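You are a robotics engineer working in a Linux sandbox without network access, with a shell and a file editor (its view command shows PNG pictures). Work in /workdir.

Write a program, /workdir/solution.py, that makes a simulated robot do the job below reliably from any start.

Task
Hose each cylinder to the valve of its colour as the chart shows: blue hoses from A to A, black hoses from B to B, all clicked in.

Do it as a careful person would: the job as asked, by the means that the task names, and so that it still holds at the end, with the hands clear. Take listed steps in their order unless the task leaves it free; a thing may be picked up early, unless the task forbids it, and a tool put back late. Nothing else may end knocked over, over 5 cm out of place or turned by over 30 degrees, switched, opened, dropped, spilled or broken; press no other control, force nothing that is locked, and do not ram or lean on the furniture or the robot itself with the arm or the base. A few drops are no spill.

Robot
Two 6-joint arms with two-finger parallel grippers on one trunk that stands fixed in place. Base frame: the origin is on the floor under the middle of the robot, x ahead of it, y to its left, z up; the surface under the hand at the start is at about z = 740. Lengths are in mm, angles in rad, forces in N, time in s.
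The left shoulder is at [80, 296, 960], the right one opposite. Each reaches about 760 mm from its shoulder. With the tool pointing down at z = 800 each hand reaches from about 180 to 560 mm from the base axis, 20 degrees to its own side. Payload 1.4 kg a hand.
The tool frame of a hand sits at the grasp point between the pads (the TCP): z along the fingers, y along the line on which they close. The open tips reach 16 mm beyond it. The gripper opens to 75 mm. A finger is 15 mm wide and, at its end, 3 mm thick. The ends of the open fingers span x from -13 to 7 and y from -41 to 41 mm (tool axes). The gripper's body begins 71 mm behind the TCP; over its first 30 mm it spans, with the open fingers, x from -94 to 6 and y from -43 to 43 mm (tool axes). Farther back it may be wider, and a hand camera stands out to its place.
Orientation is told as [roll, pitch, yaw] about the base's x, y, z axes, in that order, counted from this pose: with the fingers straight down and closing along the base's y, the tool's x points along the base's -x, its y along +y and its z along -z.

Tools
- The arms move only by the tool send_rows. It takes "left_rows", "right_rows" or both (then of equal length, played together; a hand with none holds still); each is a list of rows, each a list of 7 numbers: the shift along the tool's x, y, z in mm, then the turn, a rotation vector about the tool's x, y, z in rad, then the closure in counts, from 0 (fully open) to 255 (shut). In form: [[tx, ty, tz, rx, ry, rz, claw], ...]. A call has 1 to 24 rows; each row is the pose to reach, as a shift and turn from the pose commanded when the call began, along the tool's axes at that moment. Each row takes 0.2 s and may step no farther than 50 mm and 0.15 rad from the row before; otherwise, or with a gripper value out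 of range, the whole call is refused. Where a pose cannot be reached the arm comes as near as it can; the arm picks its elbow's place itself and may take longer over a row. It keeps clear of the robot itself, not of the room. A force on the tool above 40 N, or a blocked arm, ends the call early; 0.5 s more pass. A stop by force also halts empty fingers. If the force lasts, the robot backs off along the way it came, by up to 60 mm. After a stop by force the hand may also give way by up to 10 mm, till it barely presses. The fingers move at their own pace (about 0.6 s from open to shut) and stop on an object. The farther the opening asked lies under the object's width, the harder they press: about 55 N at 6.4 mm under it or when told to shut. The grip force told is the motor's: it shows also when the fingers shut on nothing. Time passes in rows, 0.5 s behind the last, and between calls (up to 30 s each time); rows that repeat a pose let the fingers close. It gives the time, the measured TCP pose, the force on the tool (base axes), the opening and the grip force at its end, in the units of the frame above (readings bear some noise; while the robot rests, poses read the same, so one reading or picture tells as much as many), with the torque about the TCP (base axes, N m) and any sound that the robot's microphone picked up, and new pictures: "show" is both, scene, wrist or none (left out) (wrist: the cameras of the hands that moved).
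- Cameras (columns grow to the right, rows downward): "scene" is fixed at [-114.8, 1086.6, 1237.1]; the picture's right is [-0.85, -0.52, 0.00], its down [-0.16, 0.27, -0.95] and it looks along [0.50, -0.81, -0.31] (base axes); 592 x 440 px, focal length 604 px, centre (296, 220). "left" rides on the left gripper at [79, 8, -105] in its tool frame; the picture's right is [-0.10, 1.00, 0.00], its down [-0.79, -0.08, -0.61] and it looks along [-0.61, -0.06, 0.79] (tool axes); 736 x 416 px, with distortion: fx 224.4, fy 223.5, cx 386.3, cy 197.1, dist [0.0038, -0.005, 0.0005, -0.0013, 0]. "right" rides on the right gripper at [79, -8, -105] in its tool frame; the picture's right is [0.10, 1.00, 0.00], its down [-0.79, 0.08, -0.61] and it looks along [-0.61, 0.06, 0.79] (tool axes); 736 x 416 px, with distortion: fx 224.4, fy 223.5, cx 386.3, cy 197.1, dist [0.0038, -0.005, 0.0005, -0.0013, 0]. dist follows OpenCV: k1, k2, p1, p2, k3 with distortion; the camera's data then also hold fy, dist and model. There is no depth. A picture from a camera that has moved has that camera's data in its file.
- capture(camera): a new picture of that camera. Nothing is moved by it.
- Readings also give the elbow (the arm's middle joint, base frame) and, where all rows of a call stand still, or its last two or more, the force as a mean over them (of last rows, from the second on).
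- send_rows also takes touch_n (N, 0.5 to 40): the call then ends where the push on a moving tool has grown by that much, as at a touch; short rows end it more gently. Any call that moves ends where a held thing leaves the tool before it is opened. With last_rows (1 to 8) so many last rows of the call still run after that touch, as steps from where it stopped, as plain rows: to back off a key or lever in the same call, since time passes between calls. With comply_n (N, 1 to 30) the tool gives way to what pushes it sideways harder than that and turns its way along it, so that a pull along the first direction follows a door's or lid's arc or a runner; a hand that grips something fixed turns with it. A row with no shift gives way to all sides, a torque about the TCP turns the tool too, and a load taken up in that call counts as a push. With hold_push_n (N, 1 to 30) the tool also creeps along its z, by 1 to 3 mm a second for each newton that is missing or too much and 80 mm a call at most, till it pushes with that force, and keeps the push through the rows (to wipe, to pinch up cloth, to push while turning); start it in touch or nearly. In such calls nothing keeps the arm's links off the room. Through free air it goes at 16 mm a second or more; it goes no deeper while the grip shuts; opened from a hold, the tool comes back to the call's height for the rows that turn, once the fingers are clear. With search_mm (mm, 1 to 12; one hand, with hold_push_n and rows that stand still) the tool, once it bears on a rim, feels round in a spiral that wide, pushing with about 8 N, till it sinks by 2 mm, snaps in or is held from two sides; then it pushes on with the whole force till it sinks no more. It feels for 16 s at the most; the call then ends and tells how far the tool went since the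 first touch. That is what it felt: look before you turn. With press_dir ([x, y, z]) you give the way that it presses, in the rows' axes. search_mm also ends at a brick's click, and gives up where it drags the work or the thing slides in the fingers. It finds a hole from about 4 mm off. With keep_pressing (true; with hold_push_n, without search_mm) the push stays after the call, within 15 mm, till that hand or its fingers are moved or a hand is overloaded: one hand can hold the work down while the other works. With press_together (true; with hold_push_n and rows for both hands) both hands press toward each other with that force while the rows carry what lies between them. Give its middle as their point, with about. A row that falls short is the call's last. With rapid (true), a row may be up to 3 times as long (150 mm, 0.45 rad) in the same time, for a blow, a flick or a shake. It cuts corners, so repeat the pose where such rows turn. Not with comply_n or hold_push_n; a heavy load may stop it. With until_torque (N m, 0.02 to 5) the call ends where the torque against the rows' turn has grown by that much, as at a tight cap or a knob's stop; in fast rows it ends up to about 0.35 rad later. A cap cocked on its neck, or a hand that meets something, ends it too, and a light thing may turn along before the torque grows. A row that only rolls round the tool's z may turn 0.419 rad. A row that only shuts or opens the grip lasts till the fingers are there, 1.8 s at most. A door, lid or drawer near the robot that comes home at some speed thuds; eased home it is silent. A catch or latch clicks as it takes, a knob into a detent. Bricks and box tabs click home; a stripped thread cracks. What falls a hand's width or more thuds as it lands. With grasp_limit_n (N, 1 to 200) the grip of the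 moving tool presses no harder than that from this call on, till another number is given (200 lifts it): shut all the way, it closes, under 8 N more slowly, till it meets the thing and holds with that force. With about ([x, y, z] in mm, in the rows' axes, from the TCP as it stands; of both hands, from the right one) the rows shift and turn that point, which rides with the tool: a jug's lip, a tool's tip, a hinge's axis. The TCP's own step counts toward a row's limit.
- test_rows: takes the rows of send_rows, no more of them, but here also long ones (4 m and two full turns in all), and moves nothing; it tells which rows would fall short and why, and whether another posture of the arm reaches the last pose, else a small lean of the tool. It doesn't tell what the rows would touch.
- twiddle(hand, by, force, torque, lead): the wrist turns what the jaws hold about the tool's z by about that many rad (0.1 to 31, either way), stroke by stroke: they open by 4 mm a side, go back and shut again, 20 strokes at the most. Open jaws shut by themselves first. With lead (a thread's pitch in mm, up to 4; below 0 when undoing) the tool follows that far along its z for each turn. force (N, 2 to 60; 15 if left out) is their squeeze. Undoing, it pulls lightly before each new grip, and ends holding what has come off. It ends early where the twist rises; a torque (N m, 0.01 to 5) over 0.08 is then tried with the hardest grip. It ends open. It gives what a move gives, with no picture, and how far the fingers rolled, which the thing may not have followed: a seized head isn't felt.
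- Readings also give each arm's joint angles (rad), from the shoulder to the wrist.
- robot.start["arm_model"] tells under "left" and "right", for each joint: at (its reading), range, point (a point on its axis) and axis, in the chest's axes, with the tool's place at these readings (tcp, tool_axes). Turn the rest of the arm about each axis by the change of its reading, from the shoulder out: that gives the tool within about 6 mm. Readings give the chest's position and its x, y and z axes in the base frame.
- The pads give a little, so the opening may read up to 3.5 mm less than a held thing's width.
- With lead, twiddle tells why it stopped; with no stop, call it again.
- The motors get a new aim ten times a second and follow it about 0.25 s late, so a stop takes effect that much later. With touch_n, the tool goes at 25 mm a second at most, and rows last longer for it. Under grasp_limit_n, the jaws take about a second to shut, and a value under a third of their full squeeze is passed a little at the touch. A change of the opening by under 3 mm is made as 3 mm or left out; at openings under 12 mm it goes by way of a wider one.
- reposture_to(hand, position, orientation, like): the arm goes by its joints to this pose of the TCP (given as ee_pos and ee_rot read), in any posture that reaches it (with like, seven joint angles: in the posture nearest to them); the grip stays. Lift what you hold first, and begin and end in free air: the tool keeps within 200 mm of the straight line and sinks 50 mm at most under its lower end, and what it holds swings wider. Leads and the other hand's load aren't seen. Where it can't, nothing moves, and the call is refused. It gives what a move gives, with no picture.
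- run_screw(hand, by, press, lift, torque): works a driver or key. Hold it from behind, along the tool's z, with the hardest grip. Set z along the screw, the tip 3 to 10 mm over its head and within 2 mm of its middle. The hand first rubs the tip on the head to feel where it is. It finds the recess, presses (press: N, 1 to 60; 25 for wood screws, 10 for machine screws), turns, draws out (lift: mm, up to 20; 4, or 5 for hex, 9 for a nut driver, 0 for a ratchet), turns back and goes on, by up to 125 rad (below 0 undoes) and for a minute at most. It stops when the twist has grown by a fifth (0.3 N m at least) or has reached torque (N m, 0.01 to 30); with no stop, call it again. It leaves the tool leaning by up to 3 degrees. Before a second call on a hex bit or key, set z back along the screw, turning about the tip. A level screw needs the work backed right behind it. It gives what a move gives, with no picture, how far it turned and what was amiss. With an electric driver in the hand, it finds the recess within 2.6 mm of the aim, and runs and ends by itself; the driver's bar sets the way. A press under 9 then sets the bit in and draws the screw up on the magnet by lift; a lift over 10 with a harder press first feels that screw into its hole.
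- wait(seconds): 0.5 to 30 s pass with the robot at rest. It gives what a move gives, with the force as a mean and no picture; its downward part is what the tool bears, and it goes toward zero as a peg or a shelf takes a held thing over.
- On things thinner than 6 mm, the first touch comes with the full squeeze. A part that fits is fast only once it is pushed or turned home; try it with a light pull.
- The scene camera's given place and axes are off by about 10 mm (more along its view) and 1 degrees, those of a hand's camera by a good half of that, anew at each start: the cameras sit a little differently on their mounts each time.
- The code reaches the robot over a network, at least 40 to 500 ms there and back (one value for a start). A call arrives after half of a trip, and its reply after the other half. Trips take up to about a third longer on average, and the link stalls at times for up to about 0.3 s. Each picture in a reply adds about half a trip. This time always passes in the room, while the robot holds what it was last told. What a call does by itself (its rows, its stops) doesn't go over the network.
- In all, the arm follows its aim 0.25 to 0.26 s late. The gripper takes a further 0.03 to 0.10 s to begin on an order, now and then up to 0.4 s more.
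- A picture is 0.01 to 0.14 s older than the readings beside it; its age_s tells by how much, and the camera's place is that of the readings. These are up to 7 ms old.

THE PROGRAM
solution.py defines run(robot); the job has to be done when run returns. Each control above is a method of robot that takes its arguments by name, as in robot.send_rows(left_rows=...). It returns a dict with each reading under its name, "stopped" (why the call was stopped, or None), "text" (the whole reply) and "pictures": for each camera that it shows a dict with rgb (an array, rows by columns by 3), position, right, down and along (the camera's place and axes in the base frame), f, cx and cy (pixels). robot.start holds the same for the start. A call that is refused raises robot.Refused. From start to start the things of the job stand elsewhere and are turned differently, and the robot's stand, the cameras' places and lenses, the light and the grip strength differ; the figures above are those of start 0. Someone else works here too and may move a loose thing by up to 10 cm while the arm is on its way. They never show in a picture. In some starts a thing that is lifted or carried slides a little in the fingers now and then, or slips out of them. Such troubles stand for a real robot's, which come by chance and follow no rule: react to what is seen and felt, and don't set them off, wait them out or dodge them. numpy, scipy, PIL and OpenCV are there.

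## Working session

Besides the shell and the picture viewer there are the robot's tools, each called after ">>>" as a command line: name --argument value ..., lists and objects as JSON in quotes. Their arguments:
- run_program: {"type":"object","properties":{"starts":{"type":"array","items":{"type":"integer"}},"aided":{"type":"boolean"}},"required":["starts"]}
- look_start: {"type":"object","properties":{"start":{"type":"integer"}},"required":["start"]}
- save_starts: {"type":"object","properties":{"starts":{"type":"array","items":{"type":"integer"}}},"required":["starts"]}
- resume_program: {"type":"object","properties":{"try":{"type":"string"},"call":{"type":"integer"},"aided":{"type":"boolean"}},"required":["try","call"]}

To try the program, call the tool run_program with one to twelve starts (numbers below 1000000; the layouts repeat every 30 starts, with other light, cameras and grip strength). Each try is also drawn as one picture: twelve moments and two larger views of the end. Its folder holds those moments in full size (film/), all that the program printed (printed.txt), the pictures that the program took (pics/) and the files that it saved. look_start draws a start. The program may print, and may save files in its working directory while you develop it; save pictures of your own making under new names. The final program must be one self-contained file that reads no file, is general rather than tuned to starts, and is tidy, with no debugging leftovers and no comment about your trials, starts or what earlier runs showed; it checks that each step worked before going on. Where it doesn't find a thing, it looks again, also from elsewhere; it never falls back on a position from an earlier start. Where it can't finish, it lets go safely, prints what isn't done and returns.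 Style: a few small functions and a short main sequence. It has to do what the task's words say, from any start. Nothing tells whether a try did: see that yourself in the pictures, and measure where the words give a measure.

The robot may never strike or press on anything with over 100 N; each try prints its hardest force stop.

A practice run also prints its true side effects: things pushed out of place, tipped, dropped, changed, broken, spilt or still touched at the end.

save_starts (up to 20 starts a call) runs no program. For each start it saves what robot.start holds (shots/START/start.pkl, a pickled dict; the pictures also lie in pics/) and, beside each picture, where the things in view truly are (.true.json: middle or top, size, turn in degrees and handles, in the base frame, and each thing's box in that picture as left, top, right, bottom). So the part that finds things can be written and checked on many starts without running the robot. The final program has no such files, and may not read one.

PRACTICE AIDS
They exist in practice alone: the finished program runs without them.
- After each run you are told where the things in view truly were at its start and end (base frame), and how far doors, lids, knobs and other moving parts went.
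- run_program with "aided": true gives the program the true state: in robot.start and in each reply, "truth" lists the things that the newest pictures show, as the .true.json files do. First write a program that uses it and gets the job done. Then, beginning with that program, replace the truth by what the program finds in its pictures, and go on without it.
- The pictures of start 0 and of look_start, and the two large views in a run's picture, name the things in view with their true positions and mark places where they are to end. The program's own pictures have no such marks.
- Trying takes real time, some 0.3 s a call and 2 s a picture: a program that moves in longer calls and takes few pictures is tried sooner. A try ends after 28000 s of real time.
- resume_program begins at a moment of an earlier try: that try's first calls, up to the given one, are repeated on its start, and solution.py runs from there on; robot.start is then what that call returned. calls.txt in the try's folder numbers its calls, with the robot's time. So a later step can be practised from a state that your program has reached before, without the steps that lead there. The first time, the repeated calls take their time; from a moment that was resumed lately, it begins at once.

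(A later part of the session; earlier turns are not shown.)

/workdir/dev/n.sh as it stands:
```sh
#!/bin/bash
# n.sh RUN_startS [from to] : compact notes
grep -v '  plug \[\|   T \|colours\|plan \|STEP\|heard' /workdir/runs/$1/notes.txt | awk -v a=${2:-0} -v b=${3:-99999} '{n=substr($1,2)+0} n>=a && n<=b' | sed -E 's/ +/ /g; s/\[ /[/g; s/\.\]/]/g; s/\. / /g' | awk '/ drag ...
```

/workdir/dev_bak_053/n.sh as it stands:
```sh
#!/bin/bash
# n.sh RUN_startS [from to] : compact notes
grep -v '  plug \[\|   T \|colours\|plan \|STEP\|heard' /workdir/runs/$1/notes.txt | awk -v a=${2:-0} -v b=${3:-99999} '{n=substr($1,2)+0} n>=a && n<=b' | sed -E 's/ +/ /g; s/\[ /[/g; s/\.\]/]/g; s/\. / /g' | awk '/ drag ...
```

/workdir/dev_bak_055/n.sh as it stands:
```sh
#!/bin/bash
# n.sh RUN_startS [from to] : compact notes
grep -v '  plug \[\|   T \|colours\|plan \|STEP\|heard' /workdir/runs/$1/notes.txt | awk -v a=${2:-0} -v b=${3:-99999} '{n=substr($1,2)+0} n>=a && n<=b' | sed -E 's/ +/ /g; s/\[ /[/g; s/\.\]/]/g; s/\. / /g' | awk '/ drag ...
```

```bash
cd /workdir/dev; cat e_plugs.py f_fetch.py
```

```text
# ---------------------------------------------------------------- seeing plugs

# A plug is a frame at the tip of its nipple whose x points out of the plug; its parts end at these x.
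SHOULDER, HEXAGON, COLLAR = -10.0, -30.0, -38.0
TUBE, METAL, MAT = range(3)


def ramp(x, low, high):
    return np.clip((x - low) / (high - low), 0, 1).astype(np.float32)


def materials(view, colour):
    """Per pixel, how much it looks like hose of this colour, like metal and like the green mat."""
    log = np.log(blur(view.rgb, 0.6) + 4)
    tint = log - log[..., 1:2]
    green = (abs(tint.sum(-1) + 0.55) < 0.33) & (tint.max(-1) < 0.12) & (log[..., 1] > 3.4)
    if green.sum() < 2000:
        return np.zeros_like(log)
    usual = np.median(tint[green], 0)
    tint, bright = tint - usual, log[..., 1] - np.percentile(log[..., 1][green], 60)
    mat = 1 - ramp(norm(tint) / -usual.sum(), 0.15, 0.56)
    blue, light = ramp(tint[..., 2] - tint[..., 0], 0.3, 0.9), ramp(bright + tint[..., 0], -0.25, 0.15)
    black = (1 - mat) * (1 - blue) * (1 - light)
    return np.dstack([blue if colour == "blue" else black, (1 - mat) * (1 - blue) * light, mat])


def plug_at(x, y, heading, tilt):
    """Plug(s) that touch the table, with the tip at x, y, pointing toward heading and tilted from upright."""
    z = TABLE_Z + np.maximum(2.4 * np.sin(tilt), 6.8 * np.sin(tilt) - 10 * np.cos(tilt))
    return shift(np.stack(np.broadcast_arrays(x, y, z), -1)) @ turn(2, heading) @ turn(1, np.pi / 2 - np.asarray(tilt))


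def beside(view, maps, plugs, along, across):
    """The materials seen so far along the plugs and so far across them."""
    tip, axis = plugs[..., None, :3, 3], plugs[..., None, :3, 0]
    side = unit(np.cross(axis, tip - view.T[:3, 3]))
    return sample(maps, view.project(tip + np.reshape(along, (-1, 1)) * axis + np.reshape(across, (-1, 1)) * side))


def likeness(view, maps, plugs, standing):
    """From 0 to 1: metal on the hexagon, hose behind it and the bare mat beside them; standing metal mirrors the mat."""
    def mean(along, across):
        return beside(view, maps, plugs, *np.meshgrid(along, across)).mean(-2).T
    hexagon, collar = mean([-13, -20, -27], [-4, 0, 4]), mean([-34], [-3, 0, 3])
    hose, by_hose = mean([-42, -49, -56], [0]), mean([-44, -54], [-8, 8])
    by_hexagon, ahead = mean([-15, -25], [-11, 11]), mean([-3], [-7, 7])
    tube = (collar[TUBE] + hose[TUBE]) / 2 - 0.8 * by_hose[TUBE]
    metal = (hexagon[METAL] + 1 - hexagon[MAT]) / 2 - 0.5 * (by_hexagon[METAL] + collar[METAL] + hexagon[TUBE])
    if standing:
        metal = 1 - 0.6 * hexagon[TUBE] - 0.5 * (by_hexagon[METAL] + collar[METAL])
    bare = (by_hose[MAT] + by_hexagon[MAT] + ahead[MAT]) / 3
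    return np.cbrt(np.maximum(tube, 0) * np.maximum(metal, 0) * bare)


def outline(eye, rays, plug, shape=np.zeros(5)):
    """For each ray: whether it meets the plug, whether that is on the metal, and how far along and across it passes.

    The shape holds the hose's bend, and by how much hose, hexagon and the metal's rear end seem to be wider."""
    axis, back = plug[:3, 0], eye - plug[:3, 3]
    side, cos = unit(np.cross(axis, rays)), rays @ axis
    u = (back @ axis - cos * (rays @ back)) / (1 - cos ** 2)
    v = side @ back - side @ plug[:3, 1:3] @ shape[:2] * (np.minimum(u - COLLAR, 0) / 40) ** 2
    soft = 3.2 * norm(back) / 224

    def slant(radius):
        return np.sqrt(np.maximum(radius ** 2 - v ** 2, 0)) * cos / np.sqrt(1 - cos ** 2)

    def cover(radius, rear, front, grow):
        h = abs(slant(radius))
        return np.prod(np.clip((np.array([radius - abs(v), u - rear + h, front + h - u]) + grow) / soft + 0.5, 0, 1), 0)
    parts = [cover(3, -999, SHOULDER, shape[2]), cover(5.5, COLLAR, SHOULDER, shape[2]),
             cover(7, HEXAGON, SHOULDER, shape[3]), cover(2.5, HEXAGON, -1.5, shape[3])]
    return np.max(parts, 0), np.clip((u - slant(6) - HEXAGON + shape[4]) / soft + 0.5, 0, 1), u, v


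def refine_plug(views, maps, plug, prior, hose=30):
    """Fits a plug to its pictures; prior(plug) adds what else is known of it, in standard deviations."""
    pixels = []
    for view, image in zip(views, maps):
        ends = view.project(apply(plug, [[5, 0, 0], [COLLAR - hose, 0, 0]]))
        low, high = np.clip([ends.min(0) - 25, ends.max(0) + 25], 0, view.size - 1).astype(int)
        px = np.mgrid[low[0]:high[0] + 1, low[1]:high[1] + 1].reshape(2, -1).T
        rays, seen = view.rays(px), image[px[:, 1], px[:, 0]]
        u, v = outline(view.T[:3, 3], rays, plug)[2:]
        wide = np.where(u > COLLAR - 3, 11, 7.5)
        clear = np.minimum(*(beside(view, image, plug, u, s * wide)[:, MAT] for s in (-1, 1))) > 0.7
        near = (u < 4) & (u > COLLAR - hose) & (abs(v) < wide)
        edge, joint = near & clear & ((u < HEXAGON - 4) | (plug[2, 0] > -0.5)), (abs(u - HEXAGON) < 6) & (abs(v) < 4)
        pixels.append((view.T[:3, 3], rays[near], seen[near], edge[near], joint[near]))

    def moved(x):
        return plug @ shift(HEXAGON, 0, 0) @ twist([*x[:3], 0, x[3] / 30, x[4] / 30]) @ shift(-HEXAGON, 0, 0)

    def residual(x):
        out = [prior(moved(x)), x / [8, 8, 8, 8, 8, 3, 3, 0.5, 0.5, 0.1]]
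        for eye, rays, seen, edge, joint in pixels:
            whole, metal = outline(eye, rays, moved(x), x[5:])[:2]
            weight = norm(eye - plug[:3, 3]) / 224
            out += [(whole - 1 + seen[:, MAT])[edge] * weight, (metal - 1 + seen[:, TUBE])[joint] * weight]
        return np.concatenate(out).astype(float)
    return moved(fit(residual, np.zeros(10), 8, eps=0.1))


def find_plugs(views, maps, centre, half, least, tilts=(np.pi / 2,), headings=(0, 2 * np.pi)):
    """Plugs on the table within half of centre, lying or at one of the tilts; the likeliest first, with scores."""
    soft = [blur(image, 0.8) for image in maps]
    spots, found = plane(half, 2.0).reshape(-1, 3) + [*centre[:2], 0], []
    for tilt in tilts:
        out, _, height = apply(plug_at(0, 0, 0, tilt), [-34, 0, 0])
        at = spots + height * UP
        at = at[sample(soft[0], views[0].project(at))[:, TUBE] > 0.5]
        for heading in np.arange(*headings, 0.2 / np.sin(tilt)) if len(at) else ():
            plugs = plug_at(at[:, 0] - out * np.cos(heading), at[:, 1] - out * np.sin(heading), heading, tilt)
            scores = np.mean([likeness(view, image, plugs, tilt < 1) for view, image in zip(views, soft)], 0)
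            found += zip(scores[scores > least].tolist(), plugs[scores > least])
    kept = []
    for score, plug in sorted(found, key=lambda f: -f[0]):
        if all(norm((apply(inv(other) @ plug, [-30, 0, 0]) + [30, 0, 0]) / [26, 11, 11]) > 1 for _, other in kept):
            kept.append((score, plug))
    return kept


def flat_on_table(plug):
    return [(plug[2, 3] - TABLE_Z - 6.8) / 0.1, plug[2, 0] / 0.005]


def outline_fits(view, plug, side, width):
    """How well the edges of a held plug fit the picture, for quarter millimetres up to 10 mm along it and 4 mm across."""
    u, v = np.mgrid[-50:11.1:0.25, -12:12.1:0.25]
    strip = np.log(blur(view.sample(plug[:3, 3] + u[..., None] * plug[:3, 0] + v[..., None] * side), 1.0) + 25)
    u, v, fits = u[40:-40, 16:-16], abs(v[40:-40, 16:-16]), 0
    rim, ridge = (7.5, 4) if width > 12.6 else (6.75, 0)  # held by two corners, or by two flats
    crosswise = [(-1.25, -1.25, 0, 1.5), (-9.5, -9.5, 3, 7), (-30.5, -30.5, 0, 5), (-38, -38, 3, 5.5)]
    lengthwise = [(-8.5, -2, 2.25, 2.25), (-16, -10, rim, rim), (-13, -10, ridge, ridge), (-29, -22, ridge, ridge), (-37, -31, 5.5, 5.5)]
    for axis, lines in enumerate((crosswise, lengthwise)):
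        edges = np.tanh(norm(np.gradient(strip, axis=axis)) / 0.1)
        template = np.float32(sum((a <= u) & (u <= b) & (c <= v) & (v <= d) for a, b, c, d in lines))
        fits += cv2.matchTemplate(edges - blur(edges, 6), template / template.sum(), cv2.TM_CCORR)
    return fits


# ---------------------------------------------------------------- fetching a hose from the table

PICK_SLANT = np.radians(56)
# The way of a hand that lays down a hose held by its bend, as mm toward the plugs and up: the legs stay taut.
LAYING = ((0, 200), (210, 200), (190, 175), (110, 155), (45, 110), (12, 55), (0, 10))


class NoHose(Mishap):
    """Both hands have searched the table in vain."""


class Grip:
    """A plug between the fingers: its pose in the tool frame, and the side to which its hose bends."""

    def __init__(self, plug, bend):
        plug[1, 3] = 0
        self.plug, self.first, self.bend, self.fits = plug, plug, bend, 0

    @property
    def slant(self):
        """The angle between the plug and the fingers."""
        return np.arctan2(self.plug[0, 0], self.plug[2, 0])

    def check(self, arm, view):
        """Corrects the plug's place by its outline, unless a hose hides it."""
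        side = unit(np.cross(self.first[:3, 0], (self.first - arm.eye())[:3, 3]))
        fits = outline_fits(view, arm.tool @ self.first, arm.tool[:3, :3] @ side, arm.width)
        if fits.max() > 0.31:
            self.fits = self.fits / 2 + fits
            along, across = np.array(np.unravel_index(self.fits.argmax(), fits.shape)) / 4 - [10, 4]
            self.plug = shift(across * side) @ self.first @ shift(along, 0, 0)
        self.quality='q%.2f%s'%(fits.max(),(inv(self.first)@self.plug)[:2,3].round(1)) #dbg


def grasp(plug, slant, depth, along=-24.0, roll=0.0):
    """Tool pose(s) with the camera on the nipple's side and the plug's axis so deep past the TCP."""
    return plug @ turn(0, roll) @ shift(along, 0, 0) @ aim([0, 0, 0], np.pi, slant - np.pi / 2) @ shift(0, 0, -depth)


def heading_of(plug):
    return np.arctan2(plug[1, 0], plug[0, 0])


def level(heading):
    return np.stack([np.cos(heading), np.sin(heading), 0 * heading], -1)


def trace_hose(view, tube, plug, steps=44):
    """Follows a lying hose from its plug round the bend: points 7 mm apart, and its heading at each."""
    turns = np.arange(-4, 5) * 0.09
    points, headings = apply(plug, [[[COLLAR, 0, -3.5]]]), np.full((1, 1), heading_of(plug) + np.pi)
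    scores = np.zeros(1)
    for k in range(steps):
        ahead = headings[:, -1:] + turns
        spots = points[:, -1:] + 7 * level(ahead)
        gain = scores[:, None] + view.sample(spots, tube) - (1.5 if 14 <= k < 34 else 8) * turns ** 2
        old, new = np.unravel_index(np.argsort(-gain, None)[:400], gain.shape)
        points, headings = np.c_["1", points[old], spots[old, new, None]], np.c_[headings[old], ahead[old, new]]
        scores = gain[old, new]
    return points[0], headings[0]


class Look:
    """A picture of the table with its lying plugs of one colour, and maps of such hose and of bare mat."""

    def __init__(self, view, colour, centre, half):
        maps, disc = materials(view, colour), cv2.getStructuringElement(cv2.MORPH_ELLIPSE, (13, 13))
        on_mat = ramp(cv2.morphologyEx(maps[..., MAT], cv2.MORPH_CLOSE, disc), 0.8, 1)
        line = ramp(cv2.morphologyEx(np.log(blur(view.rgb[..., 1], 0.8) + 4), cv2.MORPH_BLACKHAT, disc), 0.08, 0.33)
        self.view, self.bare = view, np.minimum(maps[..., MAT], 1 - line)
        self.tube = blur(maps[..., TUBE] if colour == "blue" else np.maximum(line, maps[..., TUBE]) * on_mat, 1.0)
        found = find_plugs([view], [maps], centre, half, 0.6)[:10]
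        self.plugs = [refine_plug([view], [maps], plug, flat_on_table) for _, plug in found]
        self.hoses = []

    def clutter(self, plug):
        """Square millimetres of other things where the fingers come down beside a plug."""
        across = np.outer([-1, 1], np.arange(12, 21, 2))
        return 4 * ramp(1 - beside(self.view, self.bare, plug, *choices(np.arange(-60, -19, 2), across)), 0.4, 0.8).sum()


class Lying:
    """A hose on the table, traced in a picture from one of its plugs."""

    def __init__(self, look, plug):
        view, self.look, self.plug, self.clutter = look.view, look, plug, look.clutter(plug)
        self.points, self.headings = trace_hose(view, look.tube, plug)
        turned = self.headings[32] - self.headings[0]
        self.bend, self.seen = np.sign(turned), view.sample(self.points, look.tube) > 0.35
        self.whole = abs(turned) > 1.0 and self.seen[:33].mean() > 0.8
        self.neat = self.whole and 1.9 < abs(turned) < 3.45 and abs(self.headings[14] - self.headings[0]) < 1.1
        gaps = np.outer([-1, 1], 5 + norm(plug[:3, 3] - view.T[:3, 3]) / 50 + np.array([0, 4, 8])).reshape(6, 1, 1)
        self.alone = view.sample(self.points + gaps * level(self.headings + np.pi / 2), look.bare).min(0) > 0.35
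        self.crossed = (~self.alone).sum() > 3
        self.cost = plug[0, 3] + 2 * min(self.clutter, 100) + 300 * (1 - self.alone.mean()) + 150 * (not self.neat)

    def shared(self):
        """Which of its points lie on the traces of more than two plugs: there two hoses look like one."""
        return sum((norm(self.points[:, None] - other.points).min(1) < 9) & other.whole for other in self.look.hoses) > 2


def pick_poses(plug):
    """Poses to look at a lying plug closely, to hover over it and to grip it."""
    return np.stack([grasp(plug @ shift(back, 0, up), PICK_SLANT, 16.5, -19) for back, up in ((-55, 22), (0, 22), (0, 0))], -3)


def pick_room(arm, plate, plug):
    return arm.room(pick_poses(plug), plate.boxes[1:]).min(-1)


def pick(arm, plate, colour, hose):
    """Takes a lying plug after a close look at it."""
    close = pick_poses(hose.plug)[0]
    arm.open(23)
    arm.travel(arm.near(shift(50 * UP) @ close, plate.boxes, 5), plate.boxes)
    arm.move(close)
    look = Look(arm.view(), colour, apply(hose.plug, [-34, 0, 0]), 20)
    plug = min(look.plugs, key=lambda plug: norm(plug[:3, 3] - hose.plug[:3, 3]), default=None)
    if plug is None or plug[:3, 0] @ hose.plug[:3, 0] < 0.8 or pick_room(arm, plate, plug) < 2:
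        raise Mishap("the plug was not where it had been seen")
    _, over, down = pick_poses(plug)
    arm.move(over)
    arm.settle(over, 1.0)
    arm.move(shift(-5 * UP) @ down, step=8)
    arm.open(0)
    miss = (arm.tool - down)[:3, 3]
    dbg('pick', arm.side, plug[:3, 3].round(), 'clutter %.0f %.0f' % (hose.clutter, look.clutter(plug)), 'miss', miss.round(1), arm.width, arm.force)
    if not (11.6 < arm.width < 15.5 and miss[2] < 1.5):
        raise Mishap("the fingers missed the lying plug")
    arm.grip = Grip(inv(down) @ plug, hose.bend)
    arm.move(*(arm.near(shift(z * UP) @ down, plate.boxes, 5) for z in (60, 170)), step=15)


def free_places(arm, plate, looks, bend):
    """Poses for the plug of a hose to be laid anew: on bare mat and easy to pick, the best first."""
    x, y, heading = choices(np.arange(210, 380, 30), np.arange(60, 400, 40), (1.5, 1.8, 2.1))
    plugs = plug_at(x, arm.sign * y, -arm.sign * heading, np.pi / 2)
    along, across = choices(np.arange(-215, 36, 5), np.arange(-30, 96, 5))
    area = apply(plugs, np.c_[along, -bend * across, 0 * along - 5])
    taken = np.max([look.view.sample(area, look.bare) for look in looks], 0) < 0.5
    room = np.min([pick_room(arm, plate, plugs @ turn(2, off)) for off in (-0.3, 0.3)], 0)
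    cost = taken @ np.where(along > -90, 3, 1) + 10 * np.maximum(15 - room, 0) + abs(y - 250) / 4
    return plugs[np.argsort(cost)[:12]]


def at_rest(plug, bend):
    """Points and headings, as in a trace, of a hose that lies in its natural U from this plug."""
    headings = heading_of(plug) + np.pi + bend * np.pi * ramp(np.arange(33), 17, 31)
    return apply(plug, [COLLAR + 7, 0, 0]) + 7 * np.cumsum(level(headings), 0), headings


def plan_drag(arm, plate, looks, hose, tried):
    """Poses to pinch a lying hose, to carry it hanging to a free place and to draw it out there; None if out of reach."""
    k, flip, lean = choices(np.arange(2, 32), (0, np.pi), np.arange(-3, 7) * 0.15)

    def pinching(points, headings):
        return aim(np.c_[points[k, :2], TABLE_Z + 16 * np.cos(lean) + 3 * abs(np.sin(lean))], headings[k] + flip, lean)
    pinch, crowded = pinching(hose.points, hose.headings), ~(hose.alone[k - 1] & hose.alone[k] & hose.alone[k + 1])
    cost = 4 * abs(k - 24) + 20 * abs(lean) + 100 * crowded + 70 * hose.shared()[k] + 300 * ~hose.seen[k] + 100 * failures(hose.points[k], tried)
    for place in free_places(arm, plate, looks, hose.bend):
        down = pinching(*at_rest(place, hose.bend))
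        way = [shift(out * place[:3, 0] + up * UP) @ down for out, up in LAYING]
        best = arm.best_of(np.stack([shift(12 * UP) @ pinch, shift(40 * UP) @ pinch, *way], 1), cost, plate.boxes, 4)
        if best is not None and cost[best] < 300:
            return pinch[best], [T[best] for T in way]
    return None


def drag(arm, plate, pinch, way):
    """Lays a hose anew."""
    arm.open(25)
    arm.travel(shift(40 * UP) @ pinch, plate.boxes)
    arm.move(shift(15 * UP) @ pinch)
    arm.settle(shift(15 * UP) @ pinch, 1.0)
    arm.move(shift(-2.5 * UP) @ pinch, step=6)
    arm.settle(pinch, 4.0, 2)
    arm.open(0)
    dbg('pinch', arm.side, pinch[:3, 3].round(), (arm.tool - pinch)[:3, 3].round(1), arm.width, arm.force, 'to', way[-1][:3, 3].round())
    if arm.width < 2.5:
        raise Mishap("the fingers missed the hose")
    arm.move(shift(40 * UP) @ pinch, step=15)
    for T in way[:2]:
        arm.travel(T, plate.boxes, 22)
    arm.robot.wait(seconds=1.0)
    arm.move(*way[2:], step=14)
    arm.open(25)
    arm.move(arm.near(shift(50 * UP) @ arm.tool, plate.boxes, 5))


def failures(points, tried):
    """How often the fingers have already gone to these points."""
    return sum(norm((points - spot)[..., :2]) < 12 for spot in tried)


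def survey(arm, plate, colour, looks, x, y, lean):
    """Adds a look at the table from over a spot; tells the hoses that show in it."""
    arm.travel(arm.near(aim([x, y, 950], arm.heading([x, y]) / 2, lean), plate.boxes), plate.boxes)
    look = Look(arm.view(), colour, arm.tool[:3, 3] + [100, 0, 0], 280)
    look.hoses = [Lying(look, plug) for plug in look.plugs]
    looks.append(look)
    for h in look.hoses: dbg('  plug', h.plug[:3, 3].round(), round(np.degrees(heading_of(h.plug))), 'clutter %.0f seen %.2f alone %.2f turn %.0f' % (h.clutter, h.seen.mean(), h.alone.mean(), np.degrees(h.headings[32] - h.headings[0])), h.neat, 'X' * int(h.crossed), 'room %.0f' % pick_room(arm, plate, h.plug))
    return look.hoses


def fetch(plate, colour, tried, fussy=True):
    """Ends with a hose of this colour hanging from one hand by a plug, or laid anew where that can be done."""
    own = plate.arms[colour != "blue"]
    for arm in (own, own.other):
        s, looks, hoses = arm.sign, [], []
        y = plate.place[1] * 0.6 + s * 320
        park(arm.other, plate)
        arm.open(75)
        for k, spot in enumerate(((260, y, 0), (370, y, 0), (470, y, 0.25), (260, s * 80, 0), (330, y + s * 170, 0.1),
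                                  (500, y - s * 90, 0.5), (490, y + s * 100, 0.45), (260, y + s * 90, -0.25))):
            hoses = sorted(hoses + survey(arm, plate, colour, looks, *spot), key=lambda hose: hose.cost)
            for hose in hoses:
                if ((hose.neat or hose.whole and len(tried) > 3 or not fussy) and hose.clutter < 30
                        and (not hose.crossed or k > 2 or k > 1 and len(tried) > 1)
                        and not failures(hose.plug[:3, 3], tried) and pick_room(arm, plate, hose.plug) > 8):
                    tried.append(hose.plug[:3, 3])
                    return pick(arm, plate, colour, hose)
            for hose in hoses if k > 1 else ():
                poses = (hose.whole or not fussy and hose.seen[:10].all()) and plan_drag(arm, plate, looks, hose, tried)
                if poses:
                    tried.append(poses[0][:3, 3])
                    return drag(arm, plate, *poses)
    if fussy:
        return fetch(plate, colour, tried, False)
    raise NoHose("no " + colour + " hose was found within reach")
```

```bash
cd /workdir/dev; cat d_plate.py; cat x_help.py x_lim.py z_dev.py build.sh; cat t25.py
```

```text
# ---------------------------------------------------------------- the plate and the calibration

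# Ports in the plate's frame (x away from the robot, y to its left, z = 0 on the white tops):
# for each of three rows valve A, valve B, cylinder A, cylinder B.
PORTS = np.array([[x, y, 0.0] for x in (-56, 0, 56) for y in (119, 67, -21, -116)])
PORT_IS_A = np.arange(12) % 2 == 0
PATCHES = np.array([[[x, y, 0.0] for x in (-56, 0, 56)] for y in (93, -68)])  # colours of the valves, of the cylinders
TABLE_Z, PORT_HEIGHT = 740.0, 38.0
CHART_HALF, CHART_LEAN = 212.0, np.radians(27)


def plane(half, step):
    g = np.arange(-int(half / step), int(half / step) + 1) * step
    return np.stack([*np.meshgrid(g, g, indexing="ij"), np.zeros((len(g), len(g)))], -1)


def ring_response(red, step):
    """Correlation of a top view with a port's ring on its white ground."""
    r = norm(plane(11.5, step))
    mask = (r <= 11.5).astype(np.float32)
    ring = np.clip((r - 8.5) / max(step, 1.0) + 0.5, 0, 1)
    ring = (ring - ring[r <= 11.5].mean()) * mask

    def smear(image, kernel):
        return cv2.filter2D(image, -1, kernel.astype(np.float32), borderType=cv2.BORDER_REPLICATE)
    spread = smear(red * red, mask) - smear(red, mask) ** 2 / mask.sum()
    return smear(red, ring / np.linalg.norm(ring)) / np.sqrt(np.maximum(spread, 0) + 144 * mask.sum())


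def rim_response(red, step):
    """How well the edges of a top view follow the rim of a port's ring, even where glare leaves it faint."""
    slopes, grid = np.gradient(blur(red, 1.0)), plane(11.5, step)
    strength = cv2.dilate(np.hypot(*slopes), np.ones((7, 7))) + 0.6
    rim = np.exp(-4 * (norm(grid) - 8.25) ** 2)
    return sum(cv2.filter2D(slope / strength, -1, rim * unit(grid)[..., i] / rim.sum()) for i, slope in enumerate(slopes))


def spot_ports(view):
    """Pairs ports with rings of the picture, knowing only that the plate lies crosswise on the table."""
    grid = plane(330, 1.0) + [450, 30, TABLE_Z + PORT_HEIGHT]
    top = view.sample(grid)
    score = ring_response(top[..., 0], 1.0)
    peaks = (score == cv2.dilate(score, np.ones((15, 15)))) & (score > 0.6)
    colour = cv2.blur(top, (11, 11))[peaks]
    found, model = grid[peaks] @ [1, 1j, 0], PORTS @ [1, 1j, 0]
    unlike = PORT_IS_A[:, None] != (colour[:, 2] > 1.5 * colour[:, 0] + 10)
    pairs = np.argwhere(~unlike)
    best, best_gaps = 0, np.full((12, 1), 99)
    for a, i in pairs:
        for b, j in pairs[pairs[:, 0] > a]:
            k = (found[j] - found[i]) / (model[b] - model[a])
            if 0.8 < abs(k) < 1.25 and abs(np.angle(k)) < 0.7:
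                gaps = abs((found[i] + k * (model - model[a]))[:, None] - found) + 99 * unlike
                votes = np.maximum(0, 1 - (gaps.min(1) / 10) ** 2).sum()
                if votes > best:
                    best, best_gaps = votes, gaps
    ports = np.flatnonzero(best_gaps.min(1) < 10)
    return ports, view.project(grid[peaks][best_gaps.argmin(1)[ports]]) if len(ports) else None


def trace_ports(view, T, reach=4.0, step=0.4, half_hidden=None):
    """Exact pixels of the free ports, sought near where a camera at T (plate frame) would see them."""
    patch, k = plane(11.5 + reach, step), int(reach / step)
    ports, pixels = [], []
    for i, port in enumerate(PORTS):
        px = view.project(patch + port, T)
        if unit(T[:3, 3] - port)[2] < 0.2 or not view.inside(px).all():
            continue
        red = sample(view.rgb[..., 0], px)
        white, n = np.percentile(red, 75), len(patch) // 2
        s = rim_response(red, step) if i == half_hidden else ring_response(np.clip(red, 0.45 * white, white), step)
        s = s[n - k:n + k + 1, n - k:n + k + 1]
        a, b = np.unravel_index(s.argmax(), s.shape)
        if s[a, b] > (0.45 if i == half_hidden else 0.8) and 0 < min(a, b) and max(a, b) < 2 * k:
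            off = [peak_offset(*s[a - 1:a + 2, b]) + a - k, peak_offset(*s[a, b - 1:b + 2]) + b - k, 0]
            ports.append(i)
            pixels.append(view.project(port + step * np.array(off), T))
    return np.array(ports, int), np.array(pixels).reshape(-1, 2)


def peak_offset(a, b, c):
    return (c - a) / (2 * (2 * b - a - c) + 1e-9)


def camera_from_ports(view, T, ports, pixels, mm=20.0, rad=0.1):
    """The camera's pose (plate frame) that fits the pixels, within about mm and rad of T."""
    def residual(x):
        return np.r_[(view.project(PORTS[ports], T @ twist(x)) - pixels).ravel() / 0.12, x[:3] / mm, x[3:] / rad]
    return T @ twist(fit(residual, np.zeros(6)))


def arch(hose, sway=0.0):
    """Points of a hose that joins two ports, in the plate's frame; its top may be swayed sideways."""
    a, b = PORTS[list(hose)]
    t = np.linspace(0.08, np.pi - 0.08, 32)[:, None]
    top = (222 - 0.4 * norm(a - b)) * UP + sway * np.sin(t) * unit(np.cross(UP, a - b))
    return (a + b) / 2 + np.cos(t) * (a - b) / 2 + top * np.sin(t) ** 0.7


class Plate:
    def __init__(self, arms):
        self.arms, self.sightings, self.colours, self.hoses = arms, [], [], []
        self.place = np.array([450.0, 30.0, TABLE_Z + PORT_HEIGHT, 0.0])
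        self.chart = shift(160, 0, -PORT_HEIGHT) @ turn(1, CHART_LEAN)

    @property
    def T(self):
        return shift(self.place[:3]) @ turn(2, self.place[3])

    @property
    def solid(self):
        """Boxes round the table, the blocks on the plate and the chart behind it."""
        return [Box([-230, -900, -99], [900, 900, -PORT_HEIGHT], self.T), Box([-76, -150, -40], [76, 185, 0], self.T),
                Box([-8, -CHART_HALF - 12, 0], [200, CHART_HALF + 12, 330], self.T @ self.chart)]

    @property
    def boxes(self):
        """The same, and boxes round the hoses that are plugged in."""
        return self.solid + [Box(arch(hose).min(0) - 12, arch(hose).max(0) + [12, 12, 0], self.T) for hose in self.hoses]

    def find_chart(self):
        """Places the chart where its foot and its sides stand out bright."""
        x, y, yaw = choices(np.arange(150, 261, 6), np.arange(-160, 161, 10), np.arange(-3, 4) * 0.05)
        charts = shift(np.c_[x, y, 0 * x - PORT_HEIGHT]) @ turn(2, yaw) @ turn(1, CHART_LEAN)
        rims = [[[0, y, inward] for y in range(-190, 191, 38)] + [[0, s * (CHART_HALF - inward), z] for s in (-1, 1) for z in range(15, 160, 36)]
                for inward in (7, -7)]
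        contrast = -x / 50
        for _, _, T, view in self.sightings:
            c = np.array([apply(inv(T) @ charts, rim) for rim in rims])
            inner, outer = sample(np.log(blur(view.rgb[..., 0], 2) + 10), view.pixel(c))
            contrast += (np.clip(inner - outer, -0.5, 0.8) * in_the_open(c).all(0)).sum(-1)
        self.chart = charts[contrast.argmax()]
        dbg('chart', self.chart[:3, 3], np.degrees(yaw[contrast.argmax()]), contrast.max())

    def sight(self, arm, view):
        """Finds the plate in a picture; keeps the camera's pose for the calibration, and the blocks' colours."""
        T = inv(self.T) @ view.T
        known = sum(s[0] is arm for s in self.sightings) > 2
        ports, pixels = trace_ports(view, T, 9.0, 0.6) if known else spot_ports(view)
        for _ in range(3):
            if len(ports) < (5 if known else 7) or len(set(ports // 4)) < (2 if known else 3):
                return False
            T = camera_from_ports(view, T, ports, pixels, 200, 0.5)
            ports, pixels = trace_ports(view, T)
        self.sightings.append((arm, arm.q, T, view))
        rgb = sample(blur(view.rgb, 1.0), view.project(PATCHES, T)) + 5
        self.colours.append(np.where(in_the_open(apply(inv(T), PATCHES))[..., None], unit(rgb), np.nan))
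        self.calibrate()
        return True

    def wanted(self):
        """The hoses of the chart, each as its port on a valve and its port on the cylinder of the same colour."""
        valves, cylinders = np.nanmedian(self.colours, 0)
        dbg('colours', valves.round(2).tolist(), cylinders.round(2).tolist())
        rows = min(permutations(range(3)), key=lambda rows: norm(valves - cylinders[list(rows)]).sum())
        if not norm(valves - cylinders[list(rows)]).max() < 0.25:
            raise Mishap("the colours of the valves and the cylinders could not be matched")
        return [(4 * valve + b, 4 * cylinder + 2 + b) for valve, cylinder in enumerate(rows) for b in (0, 1)]

    def calibrate(self):
        """Fits the plate's place, the joints' offsets and the cameras' mounts to all sightings."""
        spread = np.r_[0.02, 0.015, 0.02, 0.04, 0.03, 0.05, 6, 6, 6, 0.01, 0.01, 0.01]

        def residual(x):
            out = [[(x[2] - TABLE_Z - PORT_HEIGHT) / 0.5]]
            for arm, error in zip(self.arms, x[4:].reshape(2, 12)):
                out.append(error / spread)
                mine = [s for s in self.sightings if s[0] is arm]
                if mine:
                    seen = shift(x[:3]) @ turn(2, x[3]) @ np.array([s[2] for s in mine])
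                    D = inv(seen) @ arm.tool_at(np.array([s[1] for s in mine]), error) @ arm.eye(error)
                    out += [D[:, :3, 3].ravel() / 0.8, D[:, [2, 0, 1], [1, 2, 0]].ravel() / 0.0035]
            return np.concatenate(out)
        x = fit(residual, np.r_[self.place, self.arms[0].error, self.arms[1].error])
        self.place, self.arms[0].error, self.arms[1].error = x[:4], x[4:16], x[16:]
        self.rms=np.sqrt(np.mean(residual(x)**2)) #dbg


def park(arm, plate):
    goal = aim([250, arm.sign * 440, 960], arm.sign * 0.4)
    if norm(arm.tool[:3, 3] - goal[:3, 3]) > 40:
        arm.travel(goal, plate.boxes)


def learn_plate(arms):
    """Each hand looks at the plate from many sides: that places the plate and calibrates the arm."""
    plate = Plate(arms)
    for arm in arms:
        park(arm, plate)
    for arm in arms:
        s = arm.sign
        for p, yaw, lean in (([370, s * 100, 960], 0, 0), ([400, s * 150, 950], -s * 0.5, 0.1), ([350, s * 40, 940], 0, 0.2),
                             ([300, s * 100, 990], 0, 0), ([450, s * 100, 990], 0, 0.1)):
            arm.travel(aim(p, yaw, lean), plate.boxes)
            if plate.sight(arm, arm.view()):
                break
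        else:
            raise Mishap("the " + arm.side + " hand did not see the plate")
        for yaw, lean in ((-1.5, 0.3), (-0.6, 0.45), (0.2, 0.3), (1.0, -0.5), (1.5, -0.6), (-0.9, -0.3), (-1.6, 0.8),
                          (-1.0, 0.9), (-0.5, 0.9), (0, 0.9), (-0.7, 1.1)):
            T = over_plate(arm, plate, s * yaw, lean)
            if T is not None:
                arm.travel(T, plate.boxes)
                plate.sight(arm, arm.view())
        park(arm, plate)
    plate.find_chart()
    return plate


def over_plate(arm, plate, yaw, lean):
    """A reachable pose of this yaw and lean whose camera has the ports in the open part of its picture."""
    spots = np.stack(np.meshgrid(np.arange(-220, 80, 20), np.arange(-260, 261, 20), [100, 130, 160, 200]), -1)
    T = aim(apply(plate.T, spots.reshape(-1, 3)), yaw, lean)
    eye = inv(plate.T) @ T @ arm.eye()
    c = apply(inv(eye), PORTS)
    seen = (in_the_open(c) & (eye[:, 2:3, 3] > 0.35 * norm(c))).sum(1)
    score = np.where(arm.room(T, plate.boxes) > 30, seen - norm(c).mean(1) / 50, -99)
    return T[score.argmax()] if score.max() > 2 else None


def in_the_open(c):
    """Whether points (camera axes) show in the part of a hand's picture that the gripper leaves free."""
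    x, y = c[..., 0] / np.maximum(c[..., 2], 1), c[..., 1] / np.maximum(c[..., 2], 1)
    return (c[..., 2] > 40) & (abs(x) < 1.35) & (y > -0.75) & (y < np.maximum(-0.2, (abs(x) - 0.65) * 0.9))


def state(plate):
    return dict(place=plate.place.copy(),err=[a.error.copy() for a in plate.arms],mount=[a.mount for a in plate.arms],q=[a.q for a in plate.arms],w=[a.width for a in plate.arms],cmd=[a.command for a in plate.arms],
      grip=[a.grip and dict(plug=a.grip.plug.copy(),bend=a.grip.bend) for a in plate.arms],hoses=list(plate.hoses),chart=plate.chart,colours=np.nanmedian(plate.colours,0))
def things(robot,name): return [t for t in robot.truth or [] if t['name']==name]
def tell(robot,col):
    if robot.truth: dbg('   T',*[(np.array(t['centre'],int).tolist(),t.get('tilt')) for t in robot.truth if t['name']==col+' hose plug' and t['centre'][2]>748])
def look(plate,arm,col,tag=''):
    keep('look',st=state(plate),side=arm.side,what=tag); v=arm.view(); dbg('look',tag,arm.side,arm.tool[:3,3].round(1),arm.width); tell(arm.robot,col); return v
TLIMIT=1e9
def robot_time(): return REC[0].t
TLIMIT=1700


import pickle, time, traceback
np.set_printoptions(precision=3, suppress=True, linewidth=220)
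LOG=[]; NOTES=[]; REC=[None]
def dbg(*a):
    r=REC[0]
    NOTES.append(('[%d %.0fs] '%(r.n,r.t) if r else '')+' '.join(str(round(x,2)) if isinstance(x,float) else str(x) for x in a))
def keep(tag,**k): LOG.append(dict(tag=tag,n=REC[0].n if REC[0] else 0,**k))
class Rec:
    def __init__(s,robot):
        s.r=robot; s.n=0; s.t=0; s.start=dict(robot.start); s.Refused=robot.Refused; s.truth=s.start.get('truth')
        s.start.setdefault('arm_model',MODEL)
        LOG.append(s.slim(s.start,'start',{}))
    def slim(s,r,name,kw):
        d={k:v for k,v in r.items()}; d['call']=name; d['n']=s.n; d['kw']=kw
        if 'pictures' in d: d['pictures']={c:{**p,'rgb':cv2.imencode('.png',p['rgb'])[1]} for c,p in d['pictures'].items()}
        return d
    def __getattr__(s,name):
        def f(**kw):
            r=getattr(s.r,name)(**kw); s.n+=1; s.t=r.get('t',s.t)
            if r.get('truth'): s.truth=r['truth']
            LOG.append(s.slim(r,name,kw))
            extra=[l for l in r['text'].split('\n') if not l.startswith(('left_','right_','chest','t:','stops so far','left joints','right joints'))]
            if extra and name!='capture': dbg('  >>',' | '.join(extra)[:300])
            return r
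        return f
_run=run
def run(robot):
    REC[0]=Rec(robot); t0=time.process_time()
    try: _run(REC[0])
    except Exception: NOTES.append(traceback.format_exc()); print(traceback.format_exc().strip().split('\n')[-1][:80])
    finally:
        NOTES.append('cpu %.0f'%(time.process_time()-t0))
        pickle.dump(LOG,open('log.pkl','wb')); open('notes.txt','w').write('\n'.join(NOTES)+'\n')
#!/bin/sh
cd /workdir/dev; cat "$@" model.py z_dev.py > ../solution.py; python3 -m py_compile ../solution.py; date
from view import *
import os
if os.path.exists("/workdir/v/m.png"): os.remove("/workdir/v/m.png")
ims=[]
for a in sys.argv[2:]:
    s,ns=a.split(':')
    S={r['n']:(c,p,r) for c,p,r in shots(sys.argv[1]+'_start'+s)}
    for n in map(int,ns.split(',')):
        n=max(k for k in S if k<=n); c,p,r=S[n]; im=bgr(p); cv2.putText(im,'%s:%d %s'%(s,n,c),(5,15),0,0.5,(0,255,255),1); ims.append(im)
        print(s,n,[(np.array(t['centre'],int).tolist(),t.get('tilt')) for t in r.get('truth',[]) if 'plug' in t['name'] and (abs(t['centre'][1])<150 or t['centre'][2]>750)])
mont(ims,'/workdir/v/m.png',2)
```

```bash
cd /workdir/dev; python3 t25.py 055 140:590,592,594,647,649,651; W=150 ./n.sh 055_start140 560 700 | head -70
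```

```text
140 590 [([456, 94, 788], 3), ([400, -44, 788], 4), ([344, -44, 788], 3), ([400, 94, 788], 3), ([345, -140, 788], 4), ([400, 42, 788], 4)]
140 592 [([456, 94, 788], 3), ([400, -44, 788], 4), ([344, -44, 788], 3), ([400, 94, 788], 3), ([345, -140, 788], 4), ([400, 42, 788], 4)]
140 594 [([456, 94, 788], 3), ([400, -44, 788], 4), ([344, -44, 788], 3), ([400, 94, 788], 3), ([345, -140, 788], 4), ([400, 42, 788], 4)]
140 646 [([456, 94, 788], 3), ([400, -44, 788], 4), ([344, -44, 788], 3), ([400, 94, 788], 3), ([345, -140, 788], 4), ([400, 42, 788], 4)]
140 648 [([456, 94, 788], 3), ([400, -44, 788], 4), ([344, -44, 788], 3), ([400, 94, 788], 3), ([345, -140, 788], 4), ([400, 42, 788], 4)]
140 650 [([456, 94, 788], 3), ([400, -44, 788], 4), ([344, -44, 788], 3), ([400, 94, 788], 3), ([345, -140, 788], 4), ([400, 42, 788], 4)]
[586 771s] DONE (4, 2) True
[596 787s] TIGHT travel left 25.0 25
[614 810s] TIGHT travel right 23.96 25
[635 838s] pinch left [291 459 756] [0.5 1.4 0.1] 4.2 [0.8 0.5 2.5] to [381 447 766]
[652 867s] TIGHT travel left 24.67 25
[668 886s] TIGHT travel right 24.73 25
[670 890s] TIGHT travel right 22.73 25
[693 919s] pinch left [348 414 756] [0.6 2.4 -0.1] 4.5 [0.7 0.7 1.3] to [436 349 766]
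```

View /workdir/v/m.png

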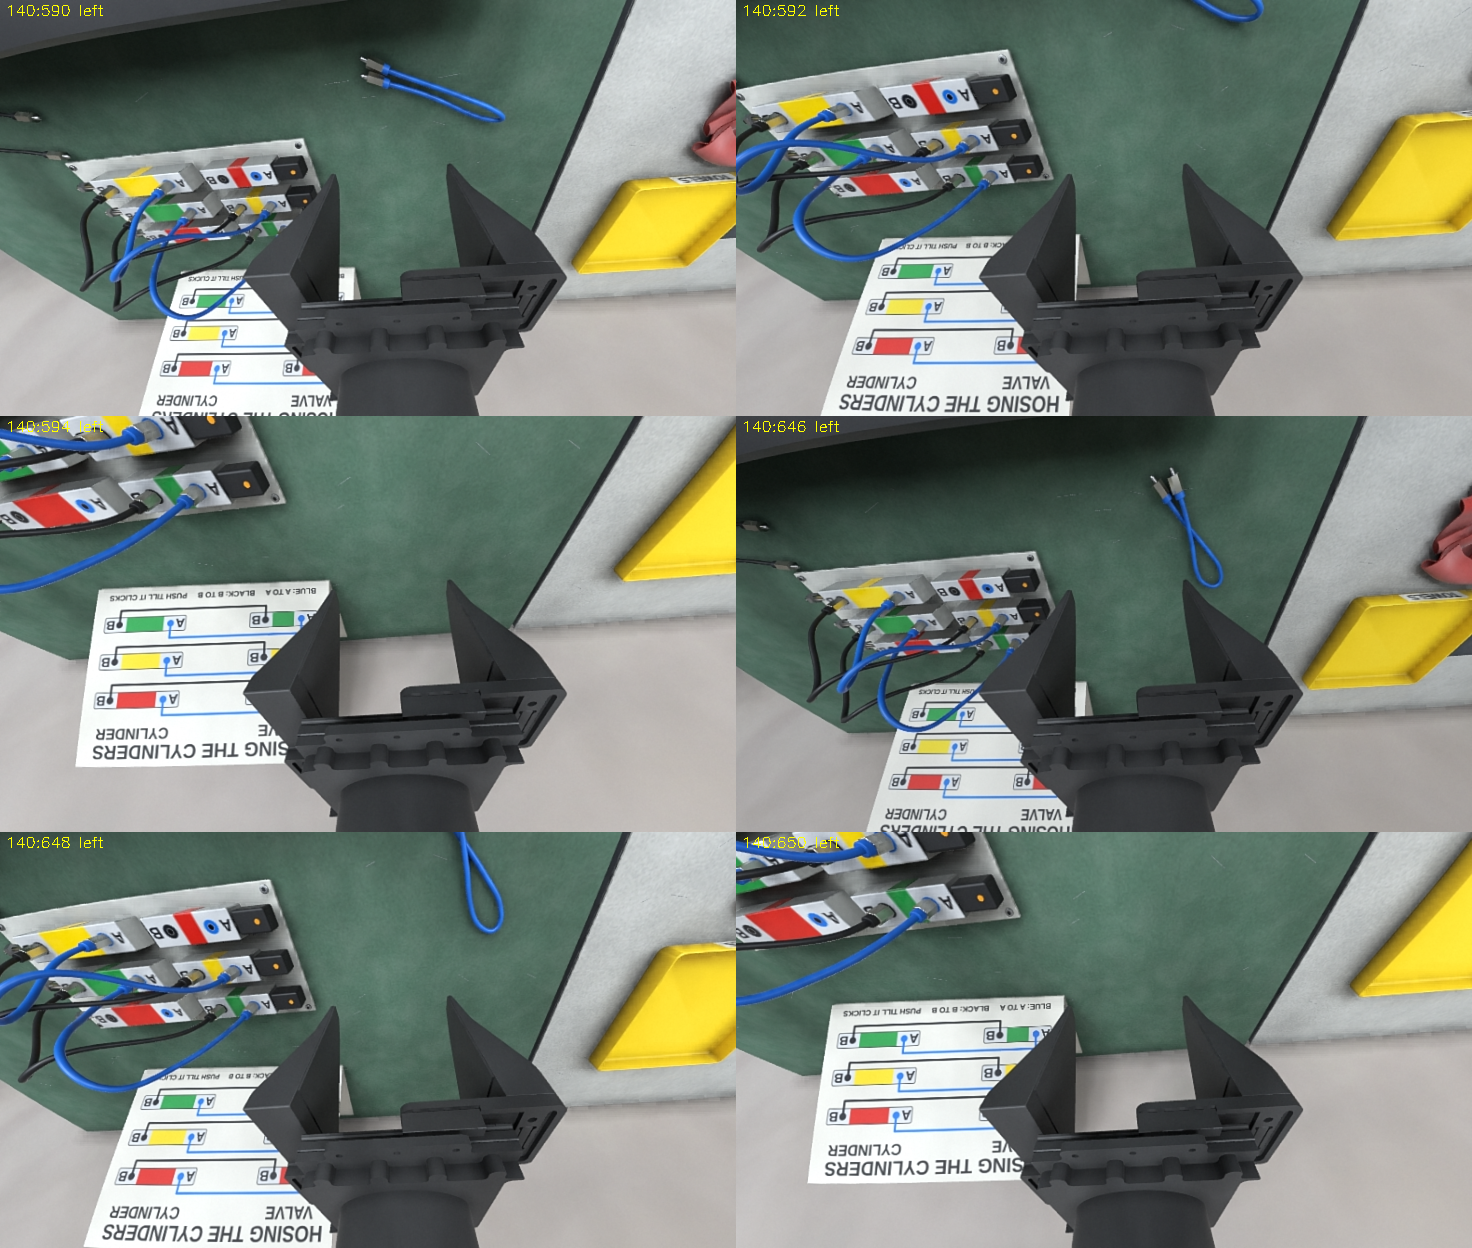

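```bash
cd /workdir/dev; cat ed.py; cat p6.py; cat p7.py; grep -h "pulse" ../tries/055_start*/notes.txt 2>/dev/null | head -3; cat n.sh; ls ..
```

```text
def sub(f,*pairs):
    s=open(f).read()
    for a,b in pairs:
        assert s.count(a)==1,(f,a,s.count(a))
        s=s.replace(a,b)
    open(f,'w').write(s)
from p3 import *
def orders(p):
    put(p)
    ends = {port: stances(arm, plate, port, other, HOSES) for hose in HOSES for arm, port, other in zip(plate.arms, hose, hose[::-1])}
    def best(port, before):
        stance, alone, with_hose = ends[port]
        cost = alone + sum(with_hose[hose] for hose in before)
        return cost.min(), *stance[cost.argmin()]
    def steps(order): return np.array([[best(port, order[:k]) for port in hose] for k, hose in enumerate(order)])
    res=sorted(((steps(o)[...,0]**2).sum()**.5,o) for o in permutations(HOSES))
    def show(c,order): print('%4d'%c,*['%d,%d '%h+'/'.join('%d@%d%s%s'%(c,round(np.degrees(y)),'*'*int(t>0.7),'[%d,%d]'%(u,v) if u or v else '') for c,y,t,u,v,_ in x)+' |' for h,x in zip(order,steps(order))])
    print(p[:3]); show(*res[0]); k=0
    for c,o in res:
        if o.index((1,11))<o.index((0,10)):
            show(c,o); k+=1
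            if k>4: break
if __name__=='__main__':
    for p in PL:
        if p[0]<470: orders(p)
from p3 import *
arm=arms[0]
for p in [(398,-19,174,0,0),(391,69,204,-110,6),(413,69,204,-110,6)]:
  put(p); print(p[:2])
  for slant in (53,56,59,63):
    grip = Grip(inv(grasp(np.eye(4), np.radians(slant), 8)), 0); out=[]
    for yaw in (-70,-65,-60,-55,-50,-45,-40):
        T=plate.T@at_port(1,np.radians(yaw))@holding_at(grip,0,[0,0,-6]); best=None
        for f in range(0,30,1):
            A=arm.tool_at(arm.aims(T,grip.plug,-f*UP)); b=arm.balls(A); gaps=np.array([box.gap(b)-RADII for box in TRUNK]); sl=200*slack(arm.joints_for(A))
            if min(gaps.min(),sl)<-2: break
            best=f
        i=np.unravel_index(gaps.argmin(),gaps.shape)
        out.append('%d:%s(%s)'%(yaw,best,'J' if sl<gaps.min() else 'b%d,%d'%i))
    print('  ',slant,*out)
#!/bin/bash
# n.sh RUN_startS [from to] : compact notes
grep -v '  plug \[\|   T \|colours\|plan \|STEP\|heard' /workdir/runs/$1/notes.txt | awk -v a=${2:-0} -v b=${3:-99999} '{n=substr($1,2)+0} n>=a && n<=b' | sed -E 's/ +/ /g; s/\[ /[/g; s/\.\]/]/g; s/\. / /g' | awk '/ drag /{n=split($0,p,"]"); s=p[1] "]" p[2] "]"; if(n>5) s=s " .." (n-5) ".."; for(i=(n>5?n-2:3);i<n;i++) s=s p[i] "]"; print s p[n]; next} {print}' | cut -c1-${W:-170}
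__pycache__
dev
dev_bak_046
dev_bak_048
dev_bak_049
dev_bak_052
dev_bak_052b
dev_bak_053
dev_bak_055
mont.py
pics
runs
shots
solution.py
start0
v
```

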